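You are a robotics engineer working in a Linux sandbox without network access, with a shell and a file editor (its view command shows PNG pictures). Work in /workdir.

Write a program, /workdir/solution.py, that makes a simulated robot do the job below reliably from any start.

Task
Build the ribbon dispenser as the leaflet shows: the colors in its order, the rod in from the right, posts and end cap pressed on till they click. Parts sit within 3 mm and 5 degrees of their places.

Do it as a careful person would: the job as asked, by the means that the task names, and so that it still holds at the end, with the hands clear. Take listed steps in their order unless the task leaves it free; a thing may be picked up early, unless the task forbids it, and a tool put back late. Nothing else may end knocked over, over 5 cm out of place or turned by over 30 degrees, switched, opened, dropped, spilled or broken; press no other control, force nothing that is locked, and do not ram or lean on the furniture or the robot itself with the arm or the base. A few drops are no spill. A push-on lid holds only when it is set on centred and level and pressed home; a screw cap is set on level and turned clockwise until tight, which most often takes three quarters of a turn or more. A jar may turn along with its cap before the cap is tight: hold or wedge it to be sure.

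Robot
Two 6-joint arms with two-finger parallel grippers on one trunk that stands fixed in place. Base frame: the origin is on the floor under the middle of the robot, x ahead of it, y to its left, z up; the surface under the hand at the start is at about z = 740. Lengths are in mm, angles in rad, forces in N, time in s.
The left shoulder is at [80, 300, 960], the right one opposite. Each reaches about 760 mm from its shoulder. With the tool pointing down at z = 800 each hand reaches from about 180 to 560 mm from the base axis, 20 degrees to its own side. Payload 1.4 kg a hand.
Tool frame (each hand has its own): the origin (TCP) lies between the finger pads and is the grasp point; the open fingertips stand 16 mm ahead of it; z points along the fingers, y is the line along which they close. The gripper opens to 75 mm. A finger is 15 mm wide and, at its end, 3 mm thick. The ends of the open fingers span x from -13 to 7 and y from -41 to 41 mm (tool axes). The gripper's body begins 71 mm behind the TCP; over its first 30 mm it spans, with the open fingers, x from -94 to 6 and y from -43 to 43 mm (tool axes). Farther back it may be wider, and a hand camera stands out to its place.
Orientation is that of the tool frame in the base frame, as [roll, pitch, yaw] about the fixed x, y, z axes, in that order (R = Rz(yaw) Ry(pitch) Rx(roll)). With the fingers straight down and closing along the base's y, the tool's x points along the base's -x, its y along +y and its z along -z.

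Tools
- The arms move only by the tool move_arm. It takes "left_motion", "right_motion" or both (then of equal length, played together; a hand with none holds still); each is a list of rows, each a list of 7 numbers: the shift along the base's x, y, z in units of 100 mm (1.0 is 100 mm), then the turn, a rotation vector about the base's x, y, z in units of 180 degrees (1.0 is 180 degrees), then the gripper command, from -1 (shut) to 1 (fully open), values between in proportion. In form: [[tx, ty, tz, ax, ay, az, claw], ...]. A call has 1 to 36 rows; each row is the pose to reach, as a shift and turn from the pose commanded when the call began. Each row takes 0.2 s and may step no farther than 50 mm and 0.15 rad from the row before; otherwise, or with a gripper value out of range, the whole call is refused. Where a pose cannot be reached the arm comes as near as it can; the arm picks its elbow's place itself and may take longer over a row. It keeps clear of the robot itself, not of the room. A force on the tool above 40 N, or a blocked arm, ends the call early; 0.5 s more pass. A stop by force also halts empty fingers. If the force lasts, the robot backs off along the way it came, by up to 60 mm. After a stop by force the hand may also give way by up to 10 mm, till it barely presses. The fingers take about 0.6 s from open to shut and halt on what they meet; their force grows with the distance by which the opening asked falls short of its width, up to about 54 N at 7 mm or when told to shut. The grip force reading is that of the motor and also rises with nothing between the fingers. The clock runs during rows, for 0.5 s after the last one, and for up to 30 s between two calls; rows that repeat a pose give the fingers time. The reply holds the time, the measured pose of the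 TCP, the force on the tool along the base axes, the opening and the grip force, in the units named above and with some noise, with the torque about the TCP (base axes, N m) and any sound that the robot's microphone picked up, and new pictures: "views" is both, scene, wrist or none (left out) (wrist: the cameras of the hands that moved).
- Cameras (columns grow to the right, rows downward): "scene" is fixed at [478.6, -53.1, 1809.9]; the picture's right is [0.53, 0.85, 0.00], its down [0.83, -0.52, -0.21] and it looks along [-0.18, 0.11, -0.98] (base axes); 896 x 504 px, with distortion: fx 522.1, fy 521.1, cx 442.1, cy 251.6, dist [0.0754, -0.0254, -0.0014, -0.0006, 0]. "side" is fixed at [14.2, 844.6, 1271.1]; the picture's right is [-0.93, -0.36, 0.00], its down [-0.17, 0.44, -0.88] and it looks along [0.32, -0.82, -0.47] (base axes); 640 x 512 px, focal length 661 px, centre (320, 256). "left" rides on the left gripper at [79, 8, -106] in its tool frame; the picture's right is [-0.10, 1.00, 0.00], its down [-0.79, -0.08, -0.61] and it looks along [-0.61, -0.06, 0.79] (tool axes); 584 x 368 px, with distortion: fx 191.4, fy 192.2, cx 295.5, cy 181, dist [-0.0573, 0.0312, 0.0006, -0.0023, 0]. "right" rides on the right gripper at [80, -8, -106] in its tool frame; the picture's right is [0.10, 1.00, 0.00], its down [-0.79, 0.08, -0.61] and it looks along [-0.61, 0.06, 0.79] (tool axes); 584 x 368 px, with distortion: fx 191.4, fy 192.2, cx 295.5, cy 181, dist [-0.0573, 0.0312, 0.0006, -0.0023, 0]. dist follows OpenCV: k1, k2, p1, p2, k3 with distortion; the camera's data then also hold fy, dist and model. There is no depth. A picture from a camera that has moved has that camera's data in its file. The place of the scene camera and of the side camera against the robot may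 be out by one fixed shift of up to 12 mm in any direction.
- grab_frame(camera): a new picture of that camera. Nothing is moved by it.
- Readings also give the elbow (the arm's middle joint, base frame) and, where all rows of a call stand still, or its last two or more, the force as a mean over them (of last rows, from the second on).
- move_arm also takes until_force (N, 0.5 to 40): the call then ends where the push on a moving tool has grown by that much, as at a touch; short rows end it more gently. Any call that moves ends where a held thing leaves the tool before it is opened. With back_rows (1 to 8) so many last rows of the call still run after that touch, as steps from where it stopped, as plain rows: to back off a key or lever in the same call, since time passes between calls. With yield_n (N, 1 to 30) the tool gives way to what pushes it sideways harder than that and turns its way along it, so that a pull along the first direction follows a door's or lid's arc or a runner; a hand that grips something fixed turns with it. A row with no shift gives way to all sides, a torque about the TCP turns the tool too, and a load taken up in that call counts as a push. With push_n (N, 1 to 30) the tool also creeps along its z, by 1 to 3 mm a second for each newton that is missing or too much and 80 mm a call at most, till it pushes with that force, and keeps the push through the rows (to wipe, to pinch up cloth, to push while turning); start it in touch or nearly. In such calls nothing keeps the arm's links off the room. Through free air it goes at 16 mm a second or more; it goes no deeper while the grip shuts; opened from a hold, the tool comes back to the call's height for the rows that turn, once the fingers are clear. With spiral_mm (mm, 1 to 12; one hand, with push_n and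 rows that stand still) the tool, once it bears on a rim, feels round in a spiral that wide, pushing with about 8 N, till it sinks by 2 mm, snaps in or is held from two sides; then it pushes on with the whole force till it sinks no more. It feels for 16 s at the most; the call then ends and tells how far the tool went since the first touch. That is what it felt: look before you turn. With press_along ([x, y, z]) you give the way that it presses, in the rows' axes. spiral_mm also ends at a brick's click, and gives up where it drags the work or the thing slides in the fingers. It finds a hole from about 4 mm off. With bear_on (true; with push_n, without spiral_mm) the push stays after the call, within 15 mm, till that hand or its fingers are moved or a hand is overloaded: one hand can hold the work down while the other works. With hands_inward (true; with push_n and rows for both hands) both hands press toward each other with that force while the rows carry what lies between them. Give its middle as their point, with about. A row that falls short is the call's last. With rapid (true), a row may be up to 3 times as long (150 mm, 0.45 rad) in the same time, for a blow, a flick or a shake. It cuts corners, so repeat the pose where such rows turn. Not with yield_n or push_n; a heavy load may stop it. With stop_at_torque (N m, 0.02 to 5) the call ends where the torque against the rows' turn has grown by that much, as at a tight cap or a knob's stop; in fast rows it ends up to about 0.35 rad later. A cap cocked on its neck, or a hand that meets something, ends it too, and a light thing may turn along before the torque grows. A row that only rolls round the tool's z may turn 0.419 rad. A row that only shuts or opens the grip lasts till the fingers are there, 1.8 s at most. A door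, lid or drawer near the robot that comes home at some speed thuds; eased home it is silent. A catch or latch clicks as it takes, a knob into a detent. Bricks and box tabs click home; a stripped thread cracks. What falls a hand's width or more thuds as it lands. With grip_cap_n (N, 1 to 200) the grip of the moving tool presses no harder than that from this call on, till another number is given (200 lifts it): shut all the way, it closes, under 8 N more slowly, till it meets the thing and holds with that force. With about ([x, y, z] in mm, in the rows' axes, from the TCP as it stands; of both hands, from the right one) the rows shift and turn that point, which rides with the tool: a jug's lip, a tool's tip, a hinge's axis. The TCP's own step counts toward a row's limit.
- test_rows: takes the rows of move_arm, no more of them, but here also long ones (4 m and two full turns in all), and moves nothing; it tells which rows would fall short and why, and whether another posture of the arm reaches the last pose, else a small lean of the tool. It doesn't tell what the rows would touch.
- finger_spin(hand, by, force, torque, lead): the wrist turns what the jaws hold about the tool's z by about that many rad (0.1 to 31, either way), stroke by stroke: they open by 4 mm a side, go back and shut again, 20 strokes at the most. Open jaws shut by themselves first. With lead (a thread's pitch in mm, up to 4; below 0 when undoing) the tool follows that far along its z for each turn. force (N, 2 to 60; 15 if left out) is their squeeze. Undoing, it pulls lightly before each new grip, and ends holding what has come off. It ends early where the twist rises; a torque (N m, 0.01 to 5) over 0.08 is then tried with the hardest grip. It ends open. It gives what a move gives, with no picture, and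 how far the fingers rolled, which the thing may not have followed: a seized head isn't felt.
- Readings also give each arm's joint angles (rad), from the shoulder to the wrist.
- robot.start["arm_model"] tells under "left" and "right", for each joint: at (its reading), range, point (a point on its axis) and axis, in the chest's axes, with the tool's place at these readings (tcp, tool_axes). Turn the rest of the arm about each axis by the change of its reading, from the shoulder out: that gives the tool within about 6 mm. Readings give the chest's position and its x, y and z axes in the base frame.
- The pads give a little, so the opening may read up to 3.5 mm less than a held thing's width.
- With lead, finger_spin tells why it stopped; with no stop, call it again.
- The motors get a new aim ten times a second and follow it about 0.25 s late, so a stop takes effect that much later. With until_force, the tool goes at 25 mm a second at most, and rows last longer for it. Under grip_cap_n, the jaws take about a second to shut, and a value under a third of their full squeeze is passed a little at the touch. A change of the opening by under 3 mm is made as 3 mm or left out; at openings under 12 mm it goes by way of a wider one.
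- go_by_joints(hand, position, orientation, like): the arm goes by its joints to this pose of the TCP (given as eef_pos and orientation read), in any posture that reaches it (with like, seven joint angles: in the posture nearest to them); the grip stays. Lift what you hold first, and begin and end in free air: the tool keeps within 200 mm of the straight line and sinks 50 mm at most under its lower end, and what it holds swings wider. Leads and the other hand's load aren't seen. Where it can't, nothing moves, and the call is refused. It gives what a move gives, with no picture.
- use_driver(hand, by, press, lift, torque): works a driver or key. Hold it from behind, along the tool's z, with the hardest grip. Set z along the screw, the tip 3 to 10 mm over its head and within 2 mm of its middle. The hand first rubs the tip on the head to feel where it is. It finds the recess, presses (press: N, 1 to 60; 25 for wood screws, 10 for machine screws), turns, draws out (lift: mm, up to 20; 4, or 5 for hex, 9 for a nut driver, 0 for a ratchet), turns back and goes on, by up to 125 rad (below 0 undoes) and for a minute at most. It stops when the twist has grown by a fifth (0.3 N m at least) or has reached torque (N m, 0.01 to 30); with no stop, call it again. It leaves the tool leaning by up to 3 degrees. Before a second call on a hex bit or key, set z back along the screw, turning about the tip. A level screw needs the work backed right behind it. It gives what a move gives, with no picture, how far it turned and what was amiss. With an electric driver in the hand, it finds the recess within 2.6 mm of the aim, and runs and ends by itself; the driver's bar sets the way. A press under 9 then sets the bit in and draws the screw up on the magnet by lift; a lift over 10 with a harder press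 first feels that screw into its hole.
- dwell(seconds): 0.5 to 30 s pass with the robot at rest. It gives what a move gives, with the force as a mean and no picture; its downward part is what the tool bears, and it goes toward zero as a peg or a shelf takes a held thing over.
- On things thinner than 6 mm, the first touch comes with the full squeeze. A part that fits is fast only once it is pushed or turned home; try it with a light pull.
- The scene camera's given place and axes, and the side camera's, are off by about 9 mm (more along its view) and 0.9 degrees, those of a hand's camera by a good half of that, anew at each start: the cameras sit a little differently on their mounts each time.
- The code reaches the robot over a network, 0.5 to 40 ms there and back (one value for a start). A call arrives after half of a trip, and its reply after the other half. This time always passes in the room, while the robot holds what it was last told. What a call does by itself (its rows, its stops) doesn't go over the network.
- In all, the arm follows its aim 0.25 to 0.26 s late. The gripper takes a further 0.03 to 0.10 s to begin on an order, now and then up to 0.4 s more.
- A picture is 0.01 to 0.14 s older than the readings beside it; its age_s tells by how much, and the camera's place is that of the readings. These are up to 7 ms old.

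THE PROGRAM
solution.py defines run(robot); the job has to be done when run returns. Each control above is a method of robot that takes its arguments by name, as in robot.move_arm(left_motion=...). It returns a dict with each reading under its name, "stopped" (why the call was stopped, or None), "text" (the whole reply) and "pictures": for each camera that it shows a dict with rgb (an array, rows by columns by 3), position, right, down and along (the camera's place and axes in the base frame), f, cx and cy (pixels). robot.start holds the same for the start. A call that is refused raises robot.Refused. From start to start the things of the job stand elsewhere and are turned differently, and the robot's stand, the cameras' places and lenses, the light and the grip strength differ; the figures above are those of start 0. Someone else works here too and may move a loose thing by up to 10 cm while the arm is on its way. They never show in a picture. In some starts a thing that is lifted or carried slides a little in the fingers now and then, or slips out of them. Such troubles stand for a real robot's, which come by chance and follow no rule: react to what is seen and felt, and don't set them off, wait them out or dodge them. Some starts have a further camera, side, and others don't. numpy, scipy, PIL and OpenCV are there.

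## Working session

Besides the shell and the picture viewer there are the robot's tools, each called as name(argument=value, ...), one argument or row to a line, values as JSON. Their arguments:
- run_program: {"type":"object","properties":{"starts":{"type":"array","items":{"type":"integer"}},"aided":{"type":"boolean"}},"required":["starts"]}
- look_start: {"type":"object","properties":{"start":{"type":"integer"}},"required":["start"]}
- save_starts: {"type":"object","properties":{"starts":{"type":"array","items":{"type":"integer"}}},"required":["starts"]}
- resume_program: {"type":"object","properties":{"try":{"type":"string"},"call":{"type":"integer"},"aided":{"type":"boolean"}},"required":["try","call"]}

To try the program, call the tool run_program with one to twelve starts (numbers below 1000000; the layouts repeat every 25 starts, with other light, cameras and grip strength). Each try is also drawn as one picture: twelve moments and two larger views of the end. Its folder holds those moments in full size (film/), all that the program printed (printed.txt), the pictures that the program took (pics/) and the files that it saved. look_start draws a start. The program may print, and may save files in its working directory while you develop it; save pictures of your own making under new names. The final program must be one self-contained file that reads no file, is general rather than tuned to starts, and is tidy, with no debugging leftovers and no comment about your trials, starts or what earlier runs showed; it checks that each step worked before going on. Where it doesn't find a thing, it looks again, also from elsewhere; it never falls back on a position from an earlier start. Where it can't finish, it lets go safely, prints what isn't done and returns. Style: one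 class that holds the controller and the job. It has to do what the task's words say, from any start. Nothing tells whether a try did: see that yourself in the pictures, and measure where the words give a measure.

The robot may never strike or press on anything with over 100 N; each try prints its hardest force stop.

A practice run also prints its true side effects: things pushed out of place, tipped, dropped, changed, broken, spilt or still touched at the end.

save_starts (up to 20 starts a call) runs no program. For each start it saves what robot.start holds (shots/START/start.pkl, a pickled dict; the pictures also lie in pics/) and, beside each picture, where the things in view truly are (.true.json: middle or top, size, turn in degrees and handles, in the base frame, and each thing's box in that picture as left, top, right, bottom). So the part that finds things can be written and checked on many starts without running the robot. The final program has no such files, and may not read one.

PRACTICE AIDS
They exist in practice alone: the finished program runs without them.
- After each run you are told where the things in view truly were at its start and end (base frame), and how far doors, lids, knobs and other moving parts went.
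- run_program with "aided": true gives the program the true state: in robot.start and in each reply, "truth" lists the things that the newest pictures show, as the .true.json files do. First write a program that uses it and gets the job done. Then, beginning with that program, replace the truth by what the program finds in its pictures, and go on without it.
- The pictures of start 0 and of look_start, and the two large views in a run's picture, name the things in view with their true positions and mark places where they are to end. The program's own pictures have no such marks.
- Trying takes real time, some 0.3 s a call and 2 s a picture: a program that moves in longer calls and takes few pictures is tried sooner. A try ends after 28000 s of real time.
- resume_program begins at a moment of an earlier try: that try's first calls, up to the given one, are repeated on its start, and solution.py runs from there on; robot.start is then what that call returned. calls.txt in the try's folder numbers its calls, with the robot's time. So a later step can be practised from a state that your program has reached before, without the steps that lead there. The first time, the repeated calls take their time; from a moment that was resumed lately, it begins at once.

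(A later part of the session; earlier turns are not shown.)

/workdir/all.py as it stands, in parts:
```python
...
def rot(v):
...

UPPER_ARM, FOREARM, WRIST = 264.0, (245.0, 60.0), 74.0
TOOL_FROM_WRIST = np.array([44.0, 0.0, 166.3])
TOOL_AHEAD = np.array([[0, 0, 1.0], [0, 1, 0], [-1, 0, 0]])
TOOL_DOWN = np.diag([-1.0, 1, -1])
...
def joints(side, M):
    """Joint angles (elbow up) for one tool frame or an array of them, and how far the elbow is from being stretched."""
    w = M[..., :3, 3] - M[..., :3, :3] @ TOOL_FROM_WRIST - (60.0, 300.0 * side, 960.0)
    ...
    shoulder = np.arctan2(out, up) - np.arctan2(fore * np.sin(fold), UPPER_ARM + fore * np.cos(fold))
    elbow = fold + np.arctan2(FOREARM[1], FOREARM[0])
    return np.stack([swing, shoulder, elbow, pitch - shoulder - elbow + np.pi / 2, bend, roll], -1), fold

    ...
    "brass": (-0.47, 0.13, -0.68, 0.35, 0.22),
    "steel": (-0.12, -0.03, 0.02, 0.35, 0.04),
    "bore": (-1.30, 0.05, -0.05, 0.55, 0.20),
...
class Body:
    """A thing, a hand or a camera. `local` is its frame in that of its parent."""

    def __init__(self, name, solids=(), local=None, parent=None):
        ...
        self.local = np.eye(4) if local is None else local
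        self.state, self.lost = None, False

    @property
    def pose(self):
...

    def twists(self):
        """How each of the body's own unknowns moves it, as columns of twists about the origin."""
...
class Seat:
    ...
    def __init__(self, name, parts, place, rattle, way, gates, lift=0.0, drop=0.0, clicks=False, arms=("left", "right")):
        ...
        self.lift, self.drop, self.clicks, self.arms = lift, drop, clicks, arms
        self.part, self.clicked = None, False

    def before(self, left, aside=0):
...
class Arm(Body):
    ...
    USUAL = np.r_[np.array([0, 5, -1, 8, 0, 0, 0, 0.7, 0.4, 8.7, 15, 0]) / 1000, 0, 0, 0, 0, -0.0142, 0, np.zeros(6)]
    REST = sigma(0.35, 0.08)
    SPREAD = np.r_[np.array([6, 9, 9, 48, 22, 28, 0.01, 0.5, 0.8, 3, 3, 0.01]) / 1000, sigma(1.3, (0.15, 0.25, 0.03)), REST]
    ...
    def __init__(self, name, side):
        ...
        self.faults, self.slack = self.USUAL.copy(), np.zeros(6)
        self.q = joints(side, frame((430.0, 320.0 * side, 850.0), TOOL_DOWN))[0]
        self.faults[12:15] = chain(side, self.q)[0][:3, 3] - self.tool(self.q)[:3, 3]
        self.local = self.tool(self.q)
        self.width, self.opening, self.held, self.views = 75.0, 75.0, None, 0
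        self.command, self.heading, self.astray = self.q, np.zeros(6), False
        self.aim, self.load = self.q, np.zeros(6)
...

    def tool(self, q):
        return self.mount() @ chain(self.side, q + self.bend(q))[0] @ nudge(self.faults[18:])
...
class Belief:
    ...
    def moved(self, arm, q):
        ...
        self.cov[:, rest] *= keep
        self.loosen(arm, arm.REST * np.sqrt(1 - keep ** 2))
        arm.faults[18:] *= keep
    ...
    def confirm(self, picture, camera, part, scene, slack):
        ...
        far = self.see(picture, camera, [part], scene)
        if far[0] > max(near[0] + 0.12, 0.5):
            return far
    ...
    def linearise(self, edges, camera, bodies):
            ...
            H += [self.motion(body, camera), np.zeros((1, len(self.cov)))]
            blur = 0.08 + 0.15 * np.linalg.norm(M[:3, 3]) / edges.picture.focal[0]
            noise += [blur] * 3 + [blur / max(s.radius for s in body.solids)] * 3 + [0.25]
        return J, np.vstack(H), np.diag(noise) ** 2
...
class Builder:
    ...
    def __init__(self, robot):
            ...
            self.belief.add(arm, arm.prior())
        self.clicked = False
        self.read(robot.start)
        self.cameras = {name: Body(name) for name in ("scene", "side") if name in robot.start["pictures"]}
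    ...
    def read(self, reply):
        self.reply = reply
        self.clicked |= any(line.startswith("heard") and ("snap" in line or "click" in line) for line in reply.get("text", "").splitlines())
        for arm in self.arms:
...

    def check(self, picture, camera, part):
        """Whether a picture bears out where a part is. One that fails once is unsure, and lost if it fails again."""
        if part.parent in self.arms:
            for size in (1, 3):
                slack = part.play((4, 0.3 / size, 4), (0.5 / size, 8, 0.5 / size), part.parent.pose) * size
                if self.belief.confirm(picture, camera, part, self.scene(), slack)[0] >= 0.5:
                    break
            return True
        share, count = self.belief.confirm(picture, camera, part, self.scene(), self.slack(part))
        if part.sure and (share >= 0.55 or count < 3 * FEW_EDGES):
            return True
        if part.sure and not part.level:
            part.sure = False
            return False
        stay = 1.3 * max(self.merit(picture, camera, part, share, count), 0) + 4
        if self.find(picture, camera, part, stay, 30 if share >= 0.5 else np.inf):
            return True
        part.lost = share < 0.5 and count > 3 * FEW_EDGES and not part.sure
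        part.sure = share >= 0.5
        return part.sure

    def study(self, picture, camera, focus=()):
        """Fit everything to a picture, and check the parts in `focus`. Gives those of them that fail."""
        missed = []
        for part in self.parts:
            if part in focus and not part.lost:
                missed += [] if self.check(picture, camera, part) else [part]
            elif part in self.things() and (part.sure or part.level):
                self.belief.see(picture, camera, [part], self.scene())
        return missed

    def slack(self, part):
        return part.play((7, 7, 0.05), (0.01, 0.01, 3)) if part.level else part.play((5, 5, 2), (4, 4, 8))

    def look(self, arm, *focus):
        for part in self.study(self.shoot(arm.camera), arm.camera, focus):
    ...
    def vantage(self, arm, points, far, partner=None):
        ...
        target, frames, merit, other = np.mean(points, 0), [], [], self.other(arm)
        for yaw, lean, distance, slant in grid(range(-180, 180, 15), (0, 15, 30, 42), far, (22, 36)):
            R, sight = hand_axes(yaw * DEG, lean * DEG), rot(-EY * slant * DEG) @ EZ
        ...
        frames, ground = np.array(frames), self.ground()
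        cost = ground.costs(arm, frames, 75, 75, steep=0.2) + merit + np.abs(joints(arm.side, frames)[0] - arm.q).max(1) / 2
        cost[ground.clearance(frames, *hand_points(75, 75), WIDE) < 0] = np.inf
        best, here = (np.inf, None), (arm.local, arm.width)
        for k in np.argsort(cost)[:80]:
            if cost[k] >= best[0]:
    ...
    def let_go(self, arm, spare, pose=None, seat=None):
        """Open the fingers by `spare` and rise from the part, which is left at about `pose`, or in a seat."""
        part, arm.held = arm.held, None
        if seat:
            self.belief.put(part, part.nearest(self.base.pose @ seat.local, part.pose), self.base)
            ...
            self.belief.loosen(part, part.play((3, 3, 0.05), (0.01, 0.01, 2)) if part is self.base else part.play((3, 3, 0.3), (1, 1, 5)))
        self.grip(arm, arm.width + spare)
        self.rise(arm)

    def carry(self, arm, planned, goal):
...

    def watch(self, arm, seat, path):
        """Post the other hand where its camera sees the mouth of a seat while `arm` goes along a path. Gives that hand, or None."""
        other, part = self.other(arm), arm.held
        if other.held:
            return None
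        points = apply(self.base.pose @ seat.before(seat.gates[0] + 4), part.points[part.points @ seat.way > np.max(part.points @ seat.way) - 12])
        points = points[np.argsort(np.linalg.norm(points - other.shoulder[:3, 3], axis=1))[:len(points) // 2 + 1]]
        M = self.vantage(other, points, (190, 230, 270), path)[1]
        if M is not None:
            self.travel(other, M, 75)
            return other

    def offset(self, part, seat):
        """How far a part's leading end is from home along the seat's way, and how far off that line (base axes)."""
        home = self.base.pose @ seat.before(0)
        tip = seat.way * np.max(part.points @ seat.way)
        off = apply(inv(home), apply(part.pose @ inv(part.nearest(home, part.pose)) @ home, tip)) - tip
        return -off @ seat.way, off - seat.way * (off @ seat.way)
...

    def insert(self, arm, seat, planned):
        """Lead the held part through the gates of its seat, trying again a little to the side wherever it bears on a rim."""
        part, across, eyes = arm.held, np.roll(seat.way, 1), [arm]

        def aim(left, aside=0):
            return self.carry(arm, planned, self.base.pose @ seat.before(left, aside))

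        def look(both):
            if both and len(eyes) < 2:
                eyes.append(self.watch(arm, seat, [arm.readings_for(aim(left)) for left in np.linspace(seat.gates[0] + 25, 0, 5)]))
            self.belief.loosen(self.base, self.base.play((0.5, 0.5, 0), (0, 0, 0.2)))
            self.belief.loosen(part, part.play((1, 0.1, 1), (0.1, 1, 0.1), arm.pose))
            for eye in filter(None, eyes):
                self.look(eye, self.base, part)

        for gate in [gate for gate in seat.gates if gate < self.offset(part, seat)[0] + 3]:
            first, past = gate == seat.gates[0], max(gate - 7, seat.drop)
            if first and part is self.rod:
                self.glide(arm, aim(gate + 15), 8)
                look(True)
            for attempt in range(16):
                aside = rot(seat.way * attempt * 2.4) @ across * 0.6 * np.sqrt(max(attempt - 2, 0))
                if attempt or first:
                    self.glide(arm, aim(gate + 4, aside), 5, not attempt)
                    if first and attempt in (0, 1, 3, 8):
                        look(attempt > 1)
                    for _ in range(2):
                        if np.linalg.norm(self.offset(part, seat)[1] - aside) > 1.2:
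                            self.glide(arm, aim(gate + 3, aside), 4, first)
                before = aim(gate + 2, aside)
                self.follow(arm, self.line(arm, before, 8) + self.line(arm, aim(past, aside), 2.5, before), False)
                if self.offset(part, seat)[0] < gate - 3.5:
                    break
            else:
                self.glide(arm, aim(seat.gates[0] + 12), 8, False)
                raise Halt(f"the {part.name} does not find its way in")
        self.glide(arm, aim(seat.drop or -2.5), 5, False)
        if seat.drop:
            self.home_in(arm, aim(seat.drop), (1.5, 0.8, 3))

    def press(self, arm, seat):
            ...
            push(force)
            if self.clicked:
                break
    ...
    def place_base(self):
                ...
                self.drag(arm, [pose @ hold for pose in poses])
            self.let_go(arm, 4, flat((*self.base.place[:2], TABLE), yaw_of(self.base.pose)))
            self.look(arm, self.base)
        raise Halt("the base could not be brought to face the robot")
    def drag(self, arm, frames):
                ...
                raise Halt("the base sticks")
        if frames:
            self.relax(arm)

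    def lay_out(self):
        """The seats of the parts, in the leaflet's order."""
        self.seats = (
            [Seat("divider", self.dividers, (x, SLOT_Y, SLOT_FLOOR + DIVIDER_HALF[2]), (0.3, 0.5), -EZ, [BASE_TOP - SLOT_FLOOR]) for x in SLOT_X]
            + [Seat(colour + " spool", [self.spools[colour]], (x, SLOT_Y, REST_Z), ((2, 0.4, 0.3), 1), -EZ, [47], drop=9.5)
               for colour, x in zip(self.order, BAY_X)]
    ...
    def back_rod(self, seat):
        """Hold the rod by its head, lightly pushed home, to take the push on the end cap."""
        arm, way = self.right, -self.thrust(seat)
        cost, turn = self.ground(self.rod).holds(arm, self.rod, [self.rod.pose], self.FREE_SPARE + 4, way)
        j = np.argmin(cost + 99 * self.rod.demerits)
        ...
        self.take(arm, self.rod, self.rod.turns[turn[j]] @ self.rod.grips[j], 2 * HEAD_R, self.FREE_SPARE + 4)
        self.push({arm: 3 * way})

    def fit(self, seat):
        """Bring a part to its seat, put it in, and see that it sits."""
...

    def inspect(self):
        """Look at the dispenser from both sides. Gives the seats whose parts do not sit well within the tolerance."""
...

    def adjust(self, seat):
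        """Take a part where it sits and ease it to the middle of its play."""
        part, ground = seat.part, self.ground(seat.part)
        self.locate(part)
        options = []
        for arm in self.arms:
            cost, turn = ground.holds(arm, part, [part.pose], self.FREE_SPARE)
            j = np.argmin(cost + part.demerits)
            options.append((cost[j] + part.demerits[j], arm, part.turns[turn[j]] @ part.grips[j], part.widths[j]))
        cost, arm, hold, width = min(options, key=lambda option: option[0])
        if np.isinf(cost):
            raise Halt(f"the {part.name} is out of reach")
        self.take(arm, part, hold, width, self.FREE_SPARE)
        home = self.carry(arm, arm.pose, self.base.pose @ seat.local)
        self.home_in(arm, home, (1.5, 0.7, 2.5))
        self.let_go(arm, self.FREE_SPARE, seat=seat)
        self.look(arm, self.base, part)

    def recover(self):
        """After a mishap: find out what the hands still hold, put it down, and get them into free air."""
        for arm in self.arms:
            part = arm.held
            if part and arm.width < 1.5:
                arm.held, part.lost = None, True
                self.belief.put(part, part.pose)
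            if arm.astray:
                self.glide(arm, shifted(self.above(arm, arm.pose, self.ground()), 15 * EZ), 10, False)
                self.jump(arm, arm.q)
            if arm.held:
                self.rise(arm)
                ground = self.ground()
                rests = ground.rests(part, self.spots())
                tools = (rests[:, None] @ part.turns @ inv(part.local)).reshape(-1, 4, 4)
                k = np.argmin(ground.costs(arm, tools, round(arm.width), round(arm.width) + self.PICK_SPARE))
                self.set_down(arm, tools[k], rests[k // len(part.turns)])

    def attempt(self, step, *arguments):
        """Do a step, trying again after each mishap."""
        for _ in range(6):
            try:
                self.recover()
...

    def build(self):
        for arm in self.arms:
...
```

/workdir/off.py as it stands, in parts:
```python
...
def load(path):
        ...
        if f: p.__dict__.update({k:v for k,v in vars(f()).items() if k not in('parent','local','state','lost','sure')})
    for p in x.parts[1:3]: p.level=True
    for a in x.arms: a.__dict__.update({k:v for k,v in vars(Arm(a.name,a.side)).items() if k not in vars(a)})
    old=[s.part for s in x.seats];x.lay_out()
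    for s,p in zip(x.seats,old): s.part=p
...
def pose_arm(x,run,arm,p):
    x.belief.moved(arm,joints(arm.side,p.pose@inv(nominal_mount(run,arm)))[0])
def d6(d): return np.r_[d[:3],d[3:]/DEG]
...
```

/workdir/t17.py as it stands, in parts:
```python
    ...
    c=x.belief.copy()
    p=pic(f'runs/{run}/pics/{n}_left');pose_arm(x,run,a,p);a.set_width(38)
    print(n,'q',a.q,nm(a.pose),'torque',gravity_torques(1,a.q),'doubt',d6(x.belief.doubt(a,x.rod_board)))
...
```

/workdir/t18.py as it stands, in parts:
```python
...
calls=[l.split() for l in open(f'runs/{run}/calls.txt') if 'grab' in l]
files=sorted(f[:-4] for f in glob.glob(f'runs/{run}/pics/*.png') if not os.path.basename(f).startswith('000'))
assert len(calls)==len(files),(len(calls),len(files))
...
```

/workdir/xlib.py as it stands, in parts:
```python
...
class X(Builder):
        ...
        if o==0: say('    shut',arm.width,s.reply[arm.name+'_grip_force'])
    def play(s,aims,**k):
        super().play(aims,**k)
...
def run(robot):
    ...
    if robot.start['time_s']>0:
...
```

View /workdir/tmp/a.png

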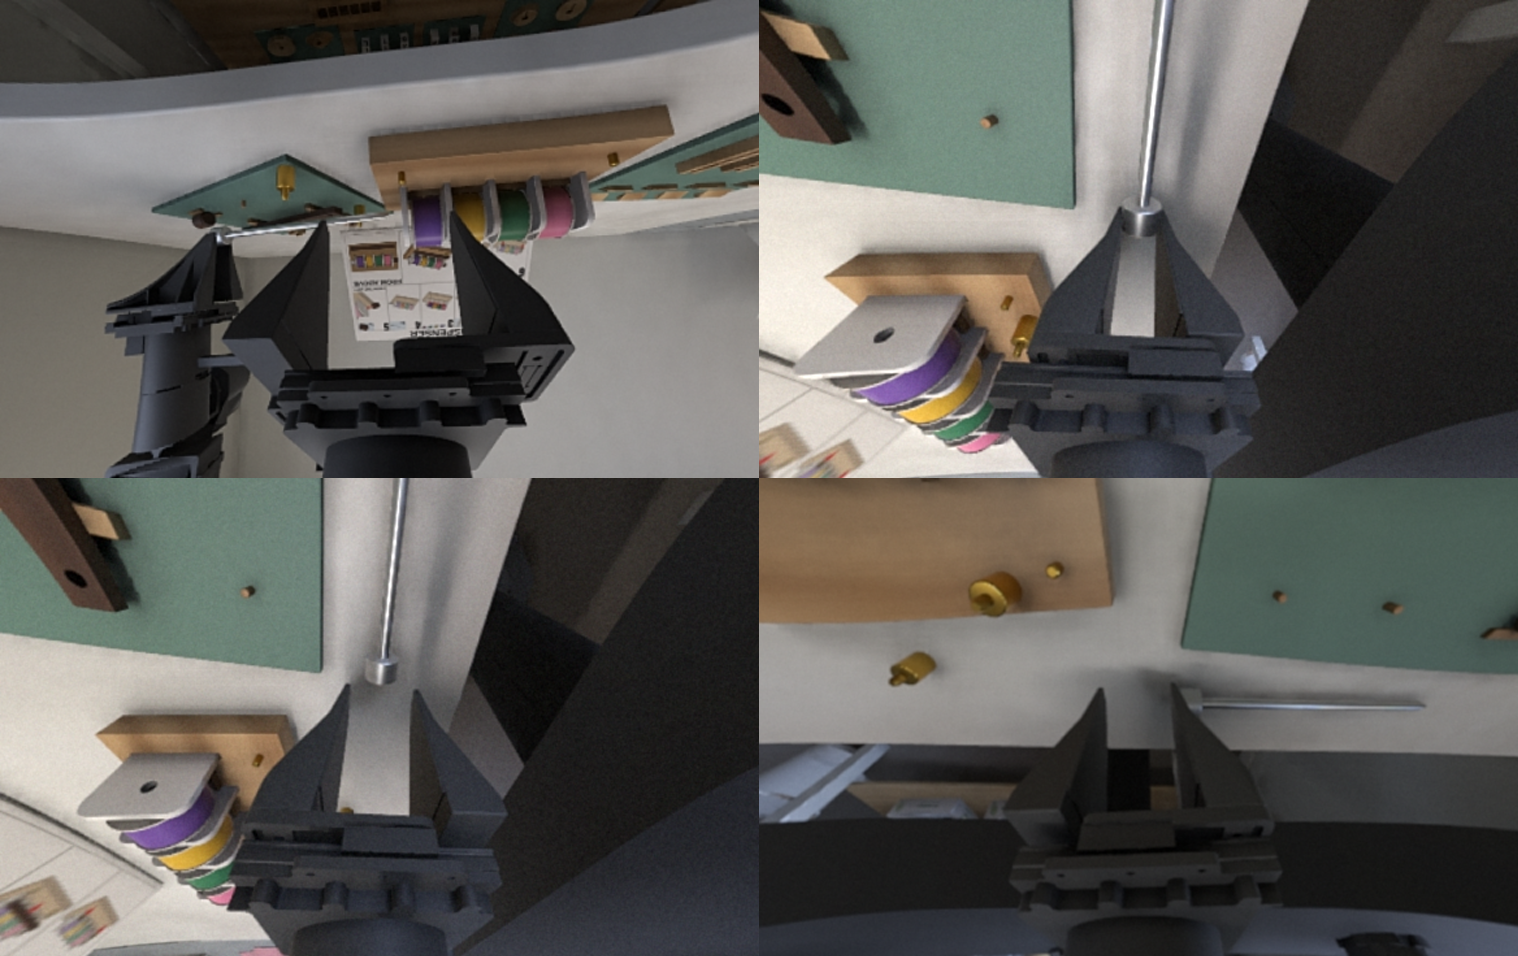

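```bash
cd /workdir && cat > ed.py <<'E'
def sub(f,a,b):
    f='/workdir/'+(f if '.' in f else f'src/{f}.py')
    s=open(f).read(); assert s.count(a)==1,(f,a[:60],s.count(a)); open(f,'w').write(s.replace(a,b))
def between(f,a,b,new):
    f='/workdir/'+(f if '.' in f else f'src/{f}.py')
    s=open(f).read(); assert s.count(a)==1,(f,a,s.count(a)); i=s.index(a); j=s.index(b,i+1) if b else len(s); open(f,'w').write(s[:i]+new+s[j:])
E
python3 - <<'E'
from ed import *
sub('b_arm','''UPPER_ARM, FOREARM, WRIST = 264.0, (245.0, 60.0), 74.0
''','''UPPER_ARM, FOREARM, WRIST = 264.0, (245.0, 60.0), 74.0
ELBOW_STRAIGHT = np.arctan2(FOREARM[1], FOREARM[0])
''')
sub('b_arm','''"""Joint angles (elbow up) for one tool frame or an array of them, and how far the elbow is from being stretched."""''','''"""Joint angles (elbow up) for one tool frame or an array of them."""''')
sub('b_arm','''    elbow = fold + np.arctan2(FOREARM[1], FOREARM[0])
''','''    elbow = fold + ELBOW_STRAIGHT
''')
sub('b_arm','bend, roll], -1), fold','bend, roll], -1)')
sub('d_belief','''        self.q = joints(side, frame((430.0, 320.0 * side, 850.0), TOOL_DOWN))[0]
        self.faults[12:15] = chain(side, self.q)[0][:3, 3] - self.tool(self.q)[:3, 3]
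''','''        self.q = joints(side, frame((430.0, 320.0 * side, 850.0), TOOL_DOWN))
        middle, points, axes = chain(side, self.q)
        self.levers = np.cross(axes, middle[:3, 3] - points).T
        self.faults[12:15] = middle[:3, 3] - self.tool(self.q)[:3, 3]
''')
sub('d_belief','self.held, self.views = 75.0, 75.0, None, 0','self.held, self.seat, self.views = 75.0, 75.0, None, None, 0')
sub('d_belief','REST = sigma(0.35, 0.08)','REST = sigma(0.42, 0.09)')
between('d_belief','    def tool(self, q):','    def twists(self):','''    def shortfall(self, q):
        """The readings make up for the joints' offsets by a shift that fades as the arm stretches. Gives what is lost of it."""
        shift, fold = -self.levers @ self.faults[:6], q[..., 2] - ELBOW_STRAIGHT
        swing, lean = q[..., 0], q[..., 1] + fold / 2
        outward = np.sin(lean) * (np.cos(swing) * shift[0] + np.sin(swing) * shift[1]) + np.cos(lean) * shift[2]
        return 1.25 * np.clip(1 - 22 * fold / (np.abs(outward) + 1e-6), 0, 1)[..., None] * shift

    def tool(self, q):
        return shifted(self.mount() @ chain(self.side, q + self.bend(q))[0] @ nudge(self.faults[18:]), -self.shortfall(q))

    def unsagged(self, frames, rounds):
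        """The joint readings for one tool frame or an array of them, apart from the joints' sag."""
        frames, lost = inv(self.mount()) @ frames @ inv(nudge(self.faults[18:])), 0
        for _ in range(rounds):
            q = joints(self.side, shifted(frames, lost)) - self.faults[:6]
            lost = self.shortfall(q)
            if not lost.any():
                break
        return q

    def readings_for(self, M):
        """The joint readings at which the tool truly is at M, or as near to it as the limits allow."""
        q = self.unsagged(M, 7)
        return np.clip(q + self.faults[:6] - self.bend(q), JOINT_LOW + (0, 0, 0.4, 0, 0, 0), JOINT_HIGH)

    def room(self, frames):
        """For an array of tool frames: the angle left to the nearest limit. Below 0 a frame is out of reach."""
        q = self.unsagged(frames, 3)
        return np.minimum(np.minimum(q - JOINT_LOW, JOINT_HIGH - q).min(-1), (q[..., 2] - ELBOW_STRAIGHT - 0.35) / 2)

''')
sub('d_belief','self.loosen(arm, arm.REST * np.sqrt(1 - keep ** 2))','self.loosen(arm, arm.REST * np.sqrt(1 - keep ** 2) * (1 + np.linalg.norm(arm.shortfall(q)) / 3))')
sub('d_belief','''        if far[0] > max(near[0] + 0.12, 0.5):''','''        if far[0] > max(0.4 + 0.6 * near[0], 0.5):''')
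sub('d_belief','''            blur = 0.08 + 0.15 * np.linalg.norm(M[:3, 3]) / edges.picture.focal[0]
            noise += [blur] * 3 + [blur / max(s.radius for s in body.solids)] * 3 + [0.25]''','''            blur = 0.08 + 0.15 * np.linalg.norm(M[:3, 3]) / edges.picture.focal[0] + body.glare
            noise += [blur] * 3 + [blur / max(s.radius for s in body.solids)] * 3 + [0.25 + body.glare]''')
sub('c_view','''    """A thing, a hand or a camera. `local` is its frame in that of its parent."""
''','''    """A thing, a hand or a camera. `local` is its frame in that of its parent; `glare` is by how much reflections shift its edges."""
''')
sub('c_view','''        self.state, self.lost = None, False
''','''        self.state, self.lost = None, False
        self.glare = 0.4 * any(solid.material == MATERIAL["steel"] for solid in self.solids)
''')
sub('b_shapes','"steel": (-0.12, -0.03, 0.02, 0.35, 0.04)','"steel": (-0.45, -0.04, 0.04, 0.25, 0.04)')
sub('e_control','''        self.clicked = False
''','')
between('e_control','        self.clicked |= any(','    def play(','''        click = any(line.startswith("heard") and ("snap" in line or "click" in line) for line in reply.get("text", "").splitlines())
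        for arm in self.arms:
            turn = Rotation.from_euler("xyz", reply[arm.name + "_orientation"]).as_matrix()
            self.belief.moved(arm, joints(arm.side, frame(reply[arm.name + "_eef_pos"], turn)))
            arm.set_width(reply[arm.name + "_grip_width"])
            if click and arm.seat:
                arm.seat.clicked = True

''')
between('e_control','    def check(self','    def slack(self','''    def check(self, picture, camera, part):
        """Whether a picture bears out where a part is. One that fails once is unsure, and lost if it fails again."""
        if part.parent in self.arms:
            if np.mean(picture.inside(picture.pixels(apply(inv(camera.pose) @ part.pose, part.points)))) > 0.8 or part is not self.rod:
                for size in (1, 3):
                    slack = part.play((4, 0.3 / size, 4), (0.5 / size, 8, 0.5 / size), part.parent.pose) * size
                    if self.belief.confirm(picture, camera, part, self.scene(), slack)[0] >= 0.5:
                        break
            return True
        share, count = self.belief.confirm(picture, camera, part, self.scene(), self.slack(part))
        if part.sure and (share >= 0.42 or count < 3 * FEW_EDGES):
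            return True
        if part.sure and not part.level:
            part.sure = False
            return False
        stay = 1.3 * max(self.merit(picture, camera, part, share, count), 0) + 4
        if self.find(picture, camera, part, stay, 30 if share >= 0.5 else np.inf):
            return True
        part.lost = share < 0.5 and count > 3 * FEW_EDGES and not part.sure
        part.sure = share >= 0.5
        return part.sure

    def study(self, picture, camera, focus=()):
        """Fit everything to a picture, and check the parts in `focus`. Gives those of them that fail."""
        missed = []
        for part in self.parts:
            if part in focus and not part.lost:
                missed += [] if self.check(picture, camera, part) else [part]
            elif part in self.things() and (part.sure or part.level) and not (part is self.rod and part.parent in self.arms):
                share, count = self.belief.see(picture, camera, [part], self.scene())
                if part.level and share < 0.3 and count > 60 and self.belief.confirm(picture, camera, part, self.scene(), self.slack(part))[0] < 0.5:
                    self.find(picture, camera, part, 20)
        return missed

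''')
sub('e_control','(0, 15, 30, 42), far, (22, 36)):','(0, 15, 30, 42), far, (12, 24) if partner else (22, 36)):')
sub('e_control','np.abs(joints(arm.side, frames)[0] - arm.q)','np.abs(joints(arm.side, frames) - arm.q)')
sub('e_control','for k in np.argsort(cost)[:80]:','for k in np.argsort(cost)[:300]:')
sub('e_control','''        part, arm.held = arm.held, None
        if seat:''','''        part, arm.held, arm.seat = arm.held, None, None
        if seat and seat.drop:
            self.grip(arm, arm.width + 3.5)
        if seat:''')
sub('e_control','''        self.grip(arm, arm.width + spare)
        self.rise(arm)
''','''        self.grip(arm, opening)
        self.rise(arm)
''')
sub('e_control','''        part, arm.held, arm.seat = arm.held, None, None
''','''        part, opening, arm.held, arm.seat = arm.held, arm.width + spare, None, None
''')
between('e_control','    def watch(self','    def offset(self','''    def watch(self, arm, seat, path):
        """Post the other hand where its camera sees the held part at the mouth of a seat while `arm` goes along a path.

        Gives that hand, or None.
        """
        other, part = self.other(arm), arm.held
        if other.held:
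            return None
        ahead = part.points @ seat.way
        points = apply(self.base.pose @ seat.before(seat.gates[0] + 4), part.points[ahead > max(ahead.max() - 60, 0.6 * ahead.max())])
        points = points[np.argsort(np.linalg.norm(points - other.shoulder[:3, 3], axis=1))[:len(points) // 2 + 1]]
        M = self.vantage(other, points, (150, 190, 230, 270), path)[1]
        if M is not None:
            self.travel(other, M, 75)
            return other

''')
between('e_control','    def insert(self',None,'''    def insert(self, arm, seat, planned):
        """Lead the held part through the gates of its seat, trying again a little to the side wherever it bears on a rim."""
        part, arm.seat, watcher = arm.held, seat, None

        def aim(left, aside=0):
            return self.carry(arm, planned, self.base.pose @ seat.before(left, aside))

        def look():
            self.belief.loosen(self.base, self.base.play((0.5, 0.5, 0), (0, 0, 0.2)))
            self.belief.loosen(part, part.play((1, 0.1, 1), (0.3, 1, 0.3), arm.pose))
            for eye in filter(None, (watcher, arm)):
                self.look(eye, self.base, part)

        for gate in [gate for gate in seat.gates if gate < self.offset(part, seat)[0] + 3]:
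            first, drift = gate == seat.gates[0], np.zeros(3)
            for attempt in range(14):
                aside = rot(seat.way * attempt * 2.4) @ np.roll(seat.way, 1) * seat.search * np.sqrt(max(attempt - 2, 0))
                if first and attempt == (0 if part is self.rod else 3):
                    self.glide(arm, aim(gate + 15), 8)
                    watcher = self.watch(arm, seat, [arm.readings_for(aim(gate + left)) for left in (25, -10)])
                    look()
                if attempt or first:
                    self.glide(arm, aim(gate + seat.halt, aside), 5, not attempt)
                    if first and attempt in (0, 1, 3, 8):
                        look()
                    for _ in range(2):
                        if np.linalg.norm(self.offset(part, seat)[1] - aside) > 1.2:
                            self.glide(arm, aim(gate + seat.halt - 1, aside), 4, first)
                before, past = aim(gate + seat.halt - 2, aside - drift), aim(max(gate - 7 - attempt, seat.drop), aside - drift)
                self.follow(arm, self.line(arm, before, 8) + self.line(arm, past, 2.5, before), False)
                left, off = self.offset(part, seat)
                if left < gate - 2.5:
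                    break
                if left > gate + 10:
                    raise Halt(f"the {part.name} is caught on its way in")
                drift = np.clip(drift + 0.5 * (off - aside), -3, 3)
            else:
                raise Halt(f"the {part.name} does not find its way in")
            if first and watcher:
                self.park(watcher)
        self.glide(arm, aim(seat.drop or -1.5), 5, False)
        if seat.drop:
            self.home_in(arm, aim(seat.drop), (1.5, 0.8, 3))
''')
sub('c_wparts','''        self.part, self.clicked = None, False
''','''        self.search, self.halt = (0.6, 4) if way[2] else (1.3, 7)
        self.part, self.clicked = None, False
''')
sub('f_job','            if self.clicked:','            if seat.clicked:')
sub('f_job','''        arm, way = self.right, -self.thrust(seat)
''','''        arm, way = self.right, -self.thrust(seat)
''')
sub('f_job','''        self.push({arm: 3 * way})
''','''        arm.seat = self.seats[self.seats.index(seat) - 1]
        self.push({arm: 3 * way})
''')
between('f_job','    def fit(self','    def inspect(self','''    def delivery(self, arm, courses, spare, push=None):
        """Of some courses of frames for the held part, the one that the hand follows best: its number and the tool's last frame."""
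        part, ground, width = arm.held, self.ground(), round(arm.width)
        tools = np.array(courses)[:, :, None] @ part.turns @ inv(part.local)
        cost = ground.costs(arm, tools.reshape(-1, 4, 4), width, min(width + spare, 75), push).reshape(tools.shape[:3]).mean(1)
        if np.isinf(cost.min()):
            raise Halt(f"the {part.name} is held awkwardly")
        k, turn = np.unravel_index(cost.argmin(), cost.shape)
        return k, tools[k, -1, turn]

    def fit(self, seat):
        """Bring a part to its seat, put it in, and see that it sits."""
        self.locate(self.base)
        arm = next((arm for arm in self.arms if arm.held in seat.parts and arm.name in seat.arms), None)
        if arm:
            part, engaged, planned = arm.held, False, self.delivery(arm, [self.course(seat)], self.FREE_SPARE, self.thrust(seat))[1]
        else:
            spare = [part for part in seat.parts if all(part is not other.part for other in self.seats)]
            part = min(spare, key=lambda part: (part.lost, np.linalg.norm(part.place - apply(self.base.pose, seat.local[:3, 3]))))
            arm, hold, width, planned = self.prepare(part, seat)
            engaged = self.engaged(part, seat)
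            self.take(arm, part, hold, width, self.FREE_SPARE if engaged else self.PICK_SPARE)
        if not engaged:
            seat.clicked, on_base = False, inv(self.base.pose) @ planned
            self.rise(arm)
            self.travel(arm, self.carry(arm, planned, self.course(seat)[0]))
            self.look(arm, self.base, part)
            if np.linalg.norm((self.base.pose @ on_base - planned)[:3, 3]) > 20:
                raise Halt("the base has been moved")
            if not seat.way[2]:
                self.glide(arm, self.carry(arm, planned, self.course(seat)[0]), 10)
        if part is self.cap:
            self.back_rod(seat)
        self.insert(arm, seat, planned)
        if seat.clicks:
            self.press(arm, seat)
        self.let_go(arm, self.FREE_SPARE, seat=seat)
        if (other := self.other(arm)).held:
            self.push({other: np.zeros(3)})
            self.let_go(other, self.FREE_SPARE, seat=other.seat)
        self.study(self.shoot(arm.camera), arm.camera, [self.base, part])
        self.locate(part)
        shift, turn = self.misfit(part, seat)
        if shift > 2.5 + np.max(seat.rattle[0]) or turn > 6 or seat.clicks and not seat.clicked:
            raise Halt(f"the {part.name} does not sit right")
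        seat.part = part

''')
between('f_job','    def adjust(self','    def build(self','''    def adjust(self, seat):
        """Take a part where it sits and ease it to the middle of its play."""
        part, options = seat.part, []
        self.locate(part)
        ground = self.ground(part, *self.spools.values())
        halfway = shifted(part.pose, (apply(self.base.pose, seat.local[:3, 3]) - part.place) / 2)
        for arm in self.arms:
            cost, turn = ground.holds(arm, part, [halfway], self.FREE_SPARE)
            j = np.argmin(cost + part.demerits)
            options.append((cost[j] + part.demerits[j], arm, inv(part.pose) @ halfway @ part.turns[turn[j]] @ part.grips[j], part.widths[j]))
        cost, arm, hold, width = min(options, key=lambda option: option[0])
        if np.isinf(cost):
            raise Halt(f"the {part.name} is out of reach")
        self.take(arm, part, hold, width, self.FREE_SPARE)
        arm.seat = seat
        self.home_in(arm, self.carry(arm, arm.pose, self.base.pose @ seat.local), (1.5, 0.7, 2.5))
        self.let_go(arm, self.FREE_SPARE, seat=seat)

    def recover(self, keep):
        """After a mishap: get the hands into free air, and put down what they still hold, unless they are to `keep` it."""
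        for arm in self.arms:
            part, seat = arm.held, arm.seat
            if part and arm.width < 1.5:
                arm.held, arm.seat, part.lost = None, None, True
                self.belief.put(part, part.pose)
            elif part is self.base:
                self.leave_base(arm)
            elif seat and (seat.part or seat.clicked):
                self.relax(arm)
                self.let_go(arm, self.FREE_SPARE, seat=seat)
            elif seat:
                out = max(seat.gates[0] + 15 - self.offset(part, seat)[0], 0) * self.base.pose[:3, :3] @ -seat.way
                self.relax(arm)
                self.glide(arm, shifted(arm.pose, out), 8, False)
                arm.seat = None
            if arm.astray:
                self.glide(arm, shifted(self.above(arm, arm.pose, self.ground()), 15 * EZ), 10, False)
                self.jump(arm, arm.q)
        for arm in self.arms:
            if arm.held and not keep:
                self.rise(arm)
                rests = self.ground().rests(arm.held, self.spots())
                k, M = self.delivery(arm, rests[:, None], self.PICK_SPARE)
                self.set_down(arm, M, rests[k])

    def attempt(self, step, *arguments):
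        """Do a step, trying again after each mishap; a part that is being fitted stays in the hand every other time."""
        for tries in range(7):
            try:
                self.recover(step == self.fit and tries % 2)
                return step(*arguments)
            except Halt as mishap:
                trouble = mishap
        raise trouble

''')
sub('f_job','''            self.let_go(arm, 4, flat((*self.base.place[:2], TABLE), yaw_of(self.base.pose)))
''','''            self.leave_base(arm)
''')
sub('f_job','''        if frames:
            self.relax(arm)
''','''        if frames:
            self.relax(arm)

    def leave_base(self, arm):
        if arm.load.any():
            self.relax(arm)
        self.let_go(arm, 4, flat((*self.base.place[:2], TABLE), yaw_of(self.base.pose)))
''')
sub('xlib.py',";x.clicked=False","")
sub('xlib.py',"        for p in x.parts[1:3]: p.level=True\n","        for p in x.parts[1:3]: p.level=True\n        for b in x.parts+[x.trunk,x.leaflet]+[b for a in x.arms for b in [a,a.camera]+a.fingers]: b.__dict__.setdefault('glare',0)\n")
sub('off.py',"    for p in x.parts[1:3]: p.level=True\n","    for p in x.parts[1:3]: p.level=True\n    for b in x.parts+[x.trunk,x.leaflet]+[b for a in x.arms for b in [a,a.camera]+a.fingers]: b.__dict__.setdefault('glare',0)\n")
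sub('off.py',"@inv(nominal_mount(run,arm)))[0])","@inv(nominal_mount(run,arm))))")
E
grep -n 'joints(' src/*.py | grep -v 'def '; ./mk.sh
cat > t22.py <<'E'
from off import *
run='018_start8';x=load(f'runs/{run}/state0222.pkl');a=x.right
# rod on the table, true pose
print([l for l in os.listdir(f'runs/{run}/pics') if 'true' in l][:3])
for n,arm in (('348_right',x.right),('353_left',x.left)):
    p=pic(f'runs/{run}/pics/{n}');pose_arm(x,run,arm,p);arm.set_width(38);o=x.other(arm);x.belief.moved(o,o.readings_for(x.parking(o)))
    x.belief.see(p,arm.camera,x.parts[:3],x.scene())
    x.belief.put(x.rod,flat((265,-193,740),95*DEG)@x.rod.stances[0]);x.belief.loosen(x.rod,x.rod.play((5,5,.3),(.3,.3,5)))
    print(x.belief.see(p,arm.camera,[x.rod],x.scene()),x.rod.place,yaw_of(x.rod.pose)/DEG)
    overlay(x,p,arm.camera,f'tmp/{n}.png')
E
python3 t22.py; rm -f tmp/a.png; python3 mont.py 2 .65 tmp/a.png tmp/348_right.png tmp/353_left.png
```

```text
src/d_belief.py:25:        self.q = joints(side, frame((430.0, 320.0 * side, 850.0), TOOL_DOWN))
src/d_belief.py:63:            q = joints(self.side, shifted(frames, lost)) - self.faults[:6]
src/e_control.py:50:            self.belief.moved(arm, joints(arm.side, frame(reply[arm.name + "_eef_pos"], turn)))
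src/e_control.py:134:        self.read(self.robot.go_by_joints(hand=arm.name, position=M[:3, 3].tolist(), orientation=turn.tolist()))
src/e_control.py:310:        cost = ground.costs(arm, frames, 75, 75, steep=0.2) + merit + np.abs(joints(arm.side, frames) - arm.q).max(1) / 2
[]
(np.float64(0.786718356662869), np.float64(64.98623212347938)) [ 262.32 -196.06  747.18] 89.35996149539609
(np.float64(0.47673980824087236), np.float64(74.92972311900967)) [ 265.   -193.    747.22] 95.0
```

View /workdir/tmp/a.png

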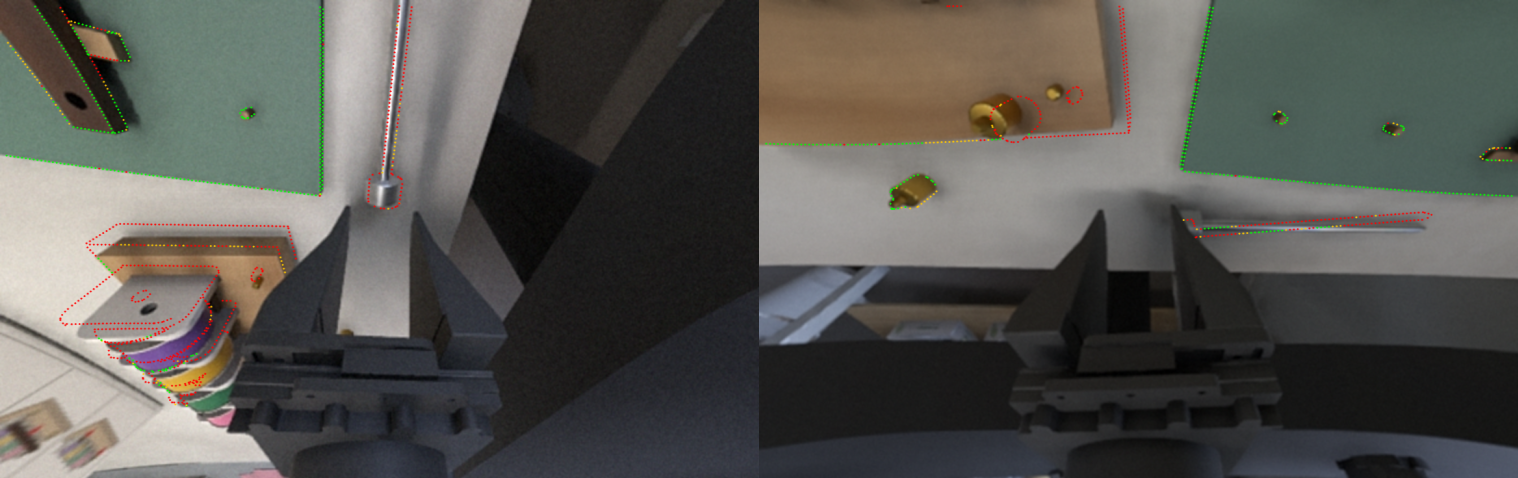

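```bash
cd /workdir && ls && wc -l src/*.py xlib.py
```

```text
all.py
armfit.py
armfit2.py
ba.py
crop.py
dev.py
devv.py
e1.py
e2.py
ed.py
explib.py
geofit.py
kin.py
lg.sh
mk.sh
mont.py
off.py
pics
resume.txt
runs
shots
solution.py
src
src_old
start0
t1.py
t10.py
t11.py
t12.py
t13.py
t14.py
t15.py
t16.py
t17.py
t18.py
t19.py
t2.py
t20.py
t21.py
t22.py
t3.py
t4.py
t5.py
t6.py
t7.py
t8.py
t9.py
tmp
x1.py
x2.py
x3.py
x4.py
x5.py
x6.py
xlib.py
zoom.py
   105 src/a_geo.py
    58 src/b_arm.py
   197 src/b_shapes.py
   190 src/c_view.py
   114 src/c_wfind.py
   116 src/c_wparts.py
   253 src/d_belief.py
   100 src/d_ground.py
   611 src/e_control.py
   226 src/f_job.py
   115 xlib.py
  2085 total
```

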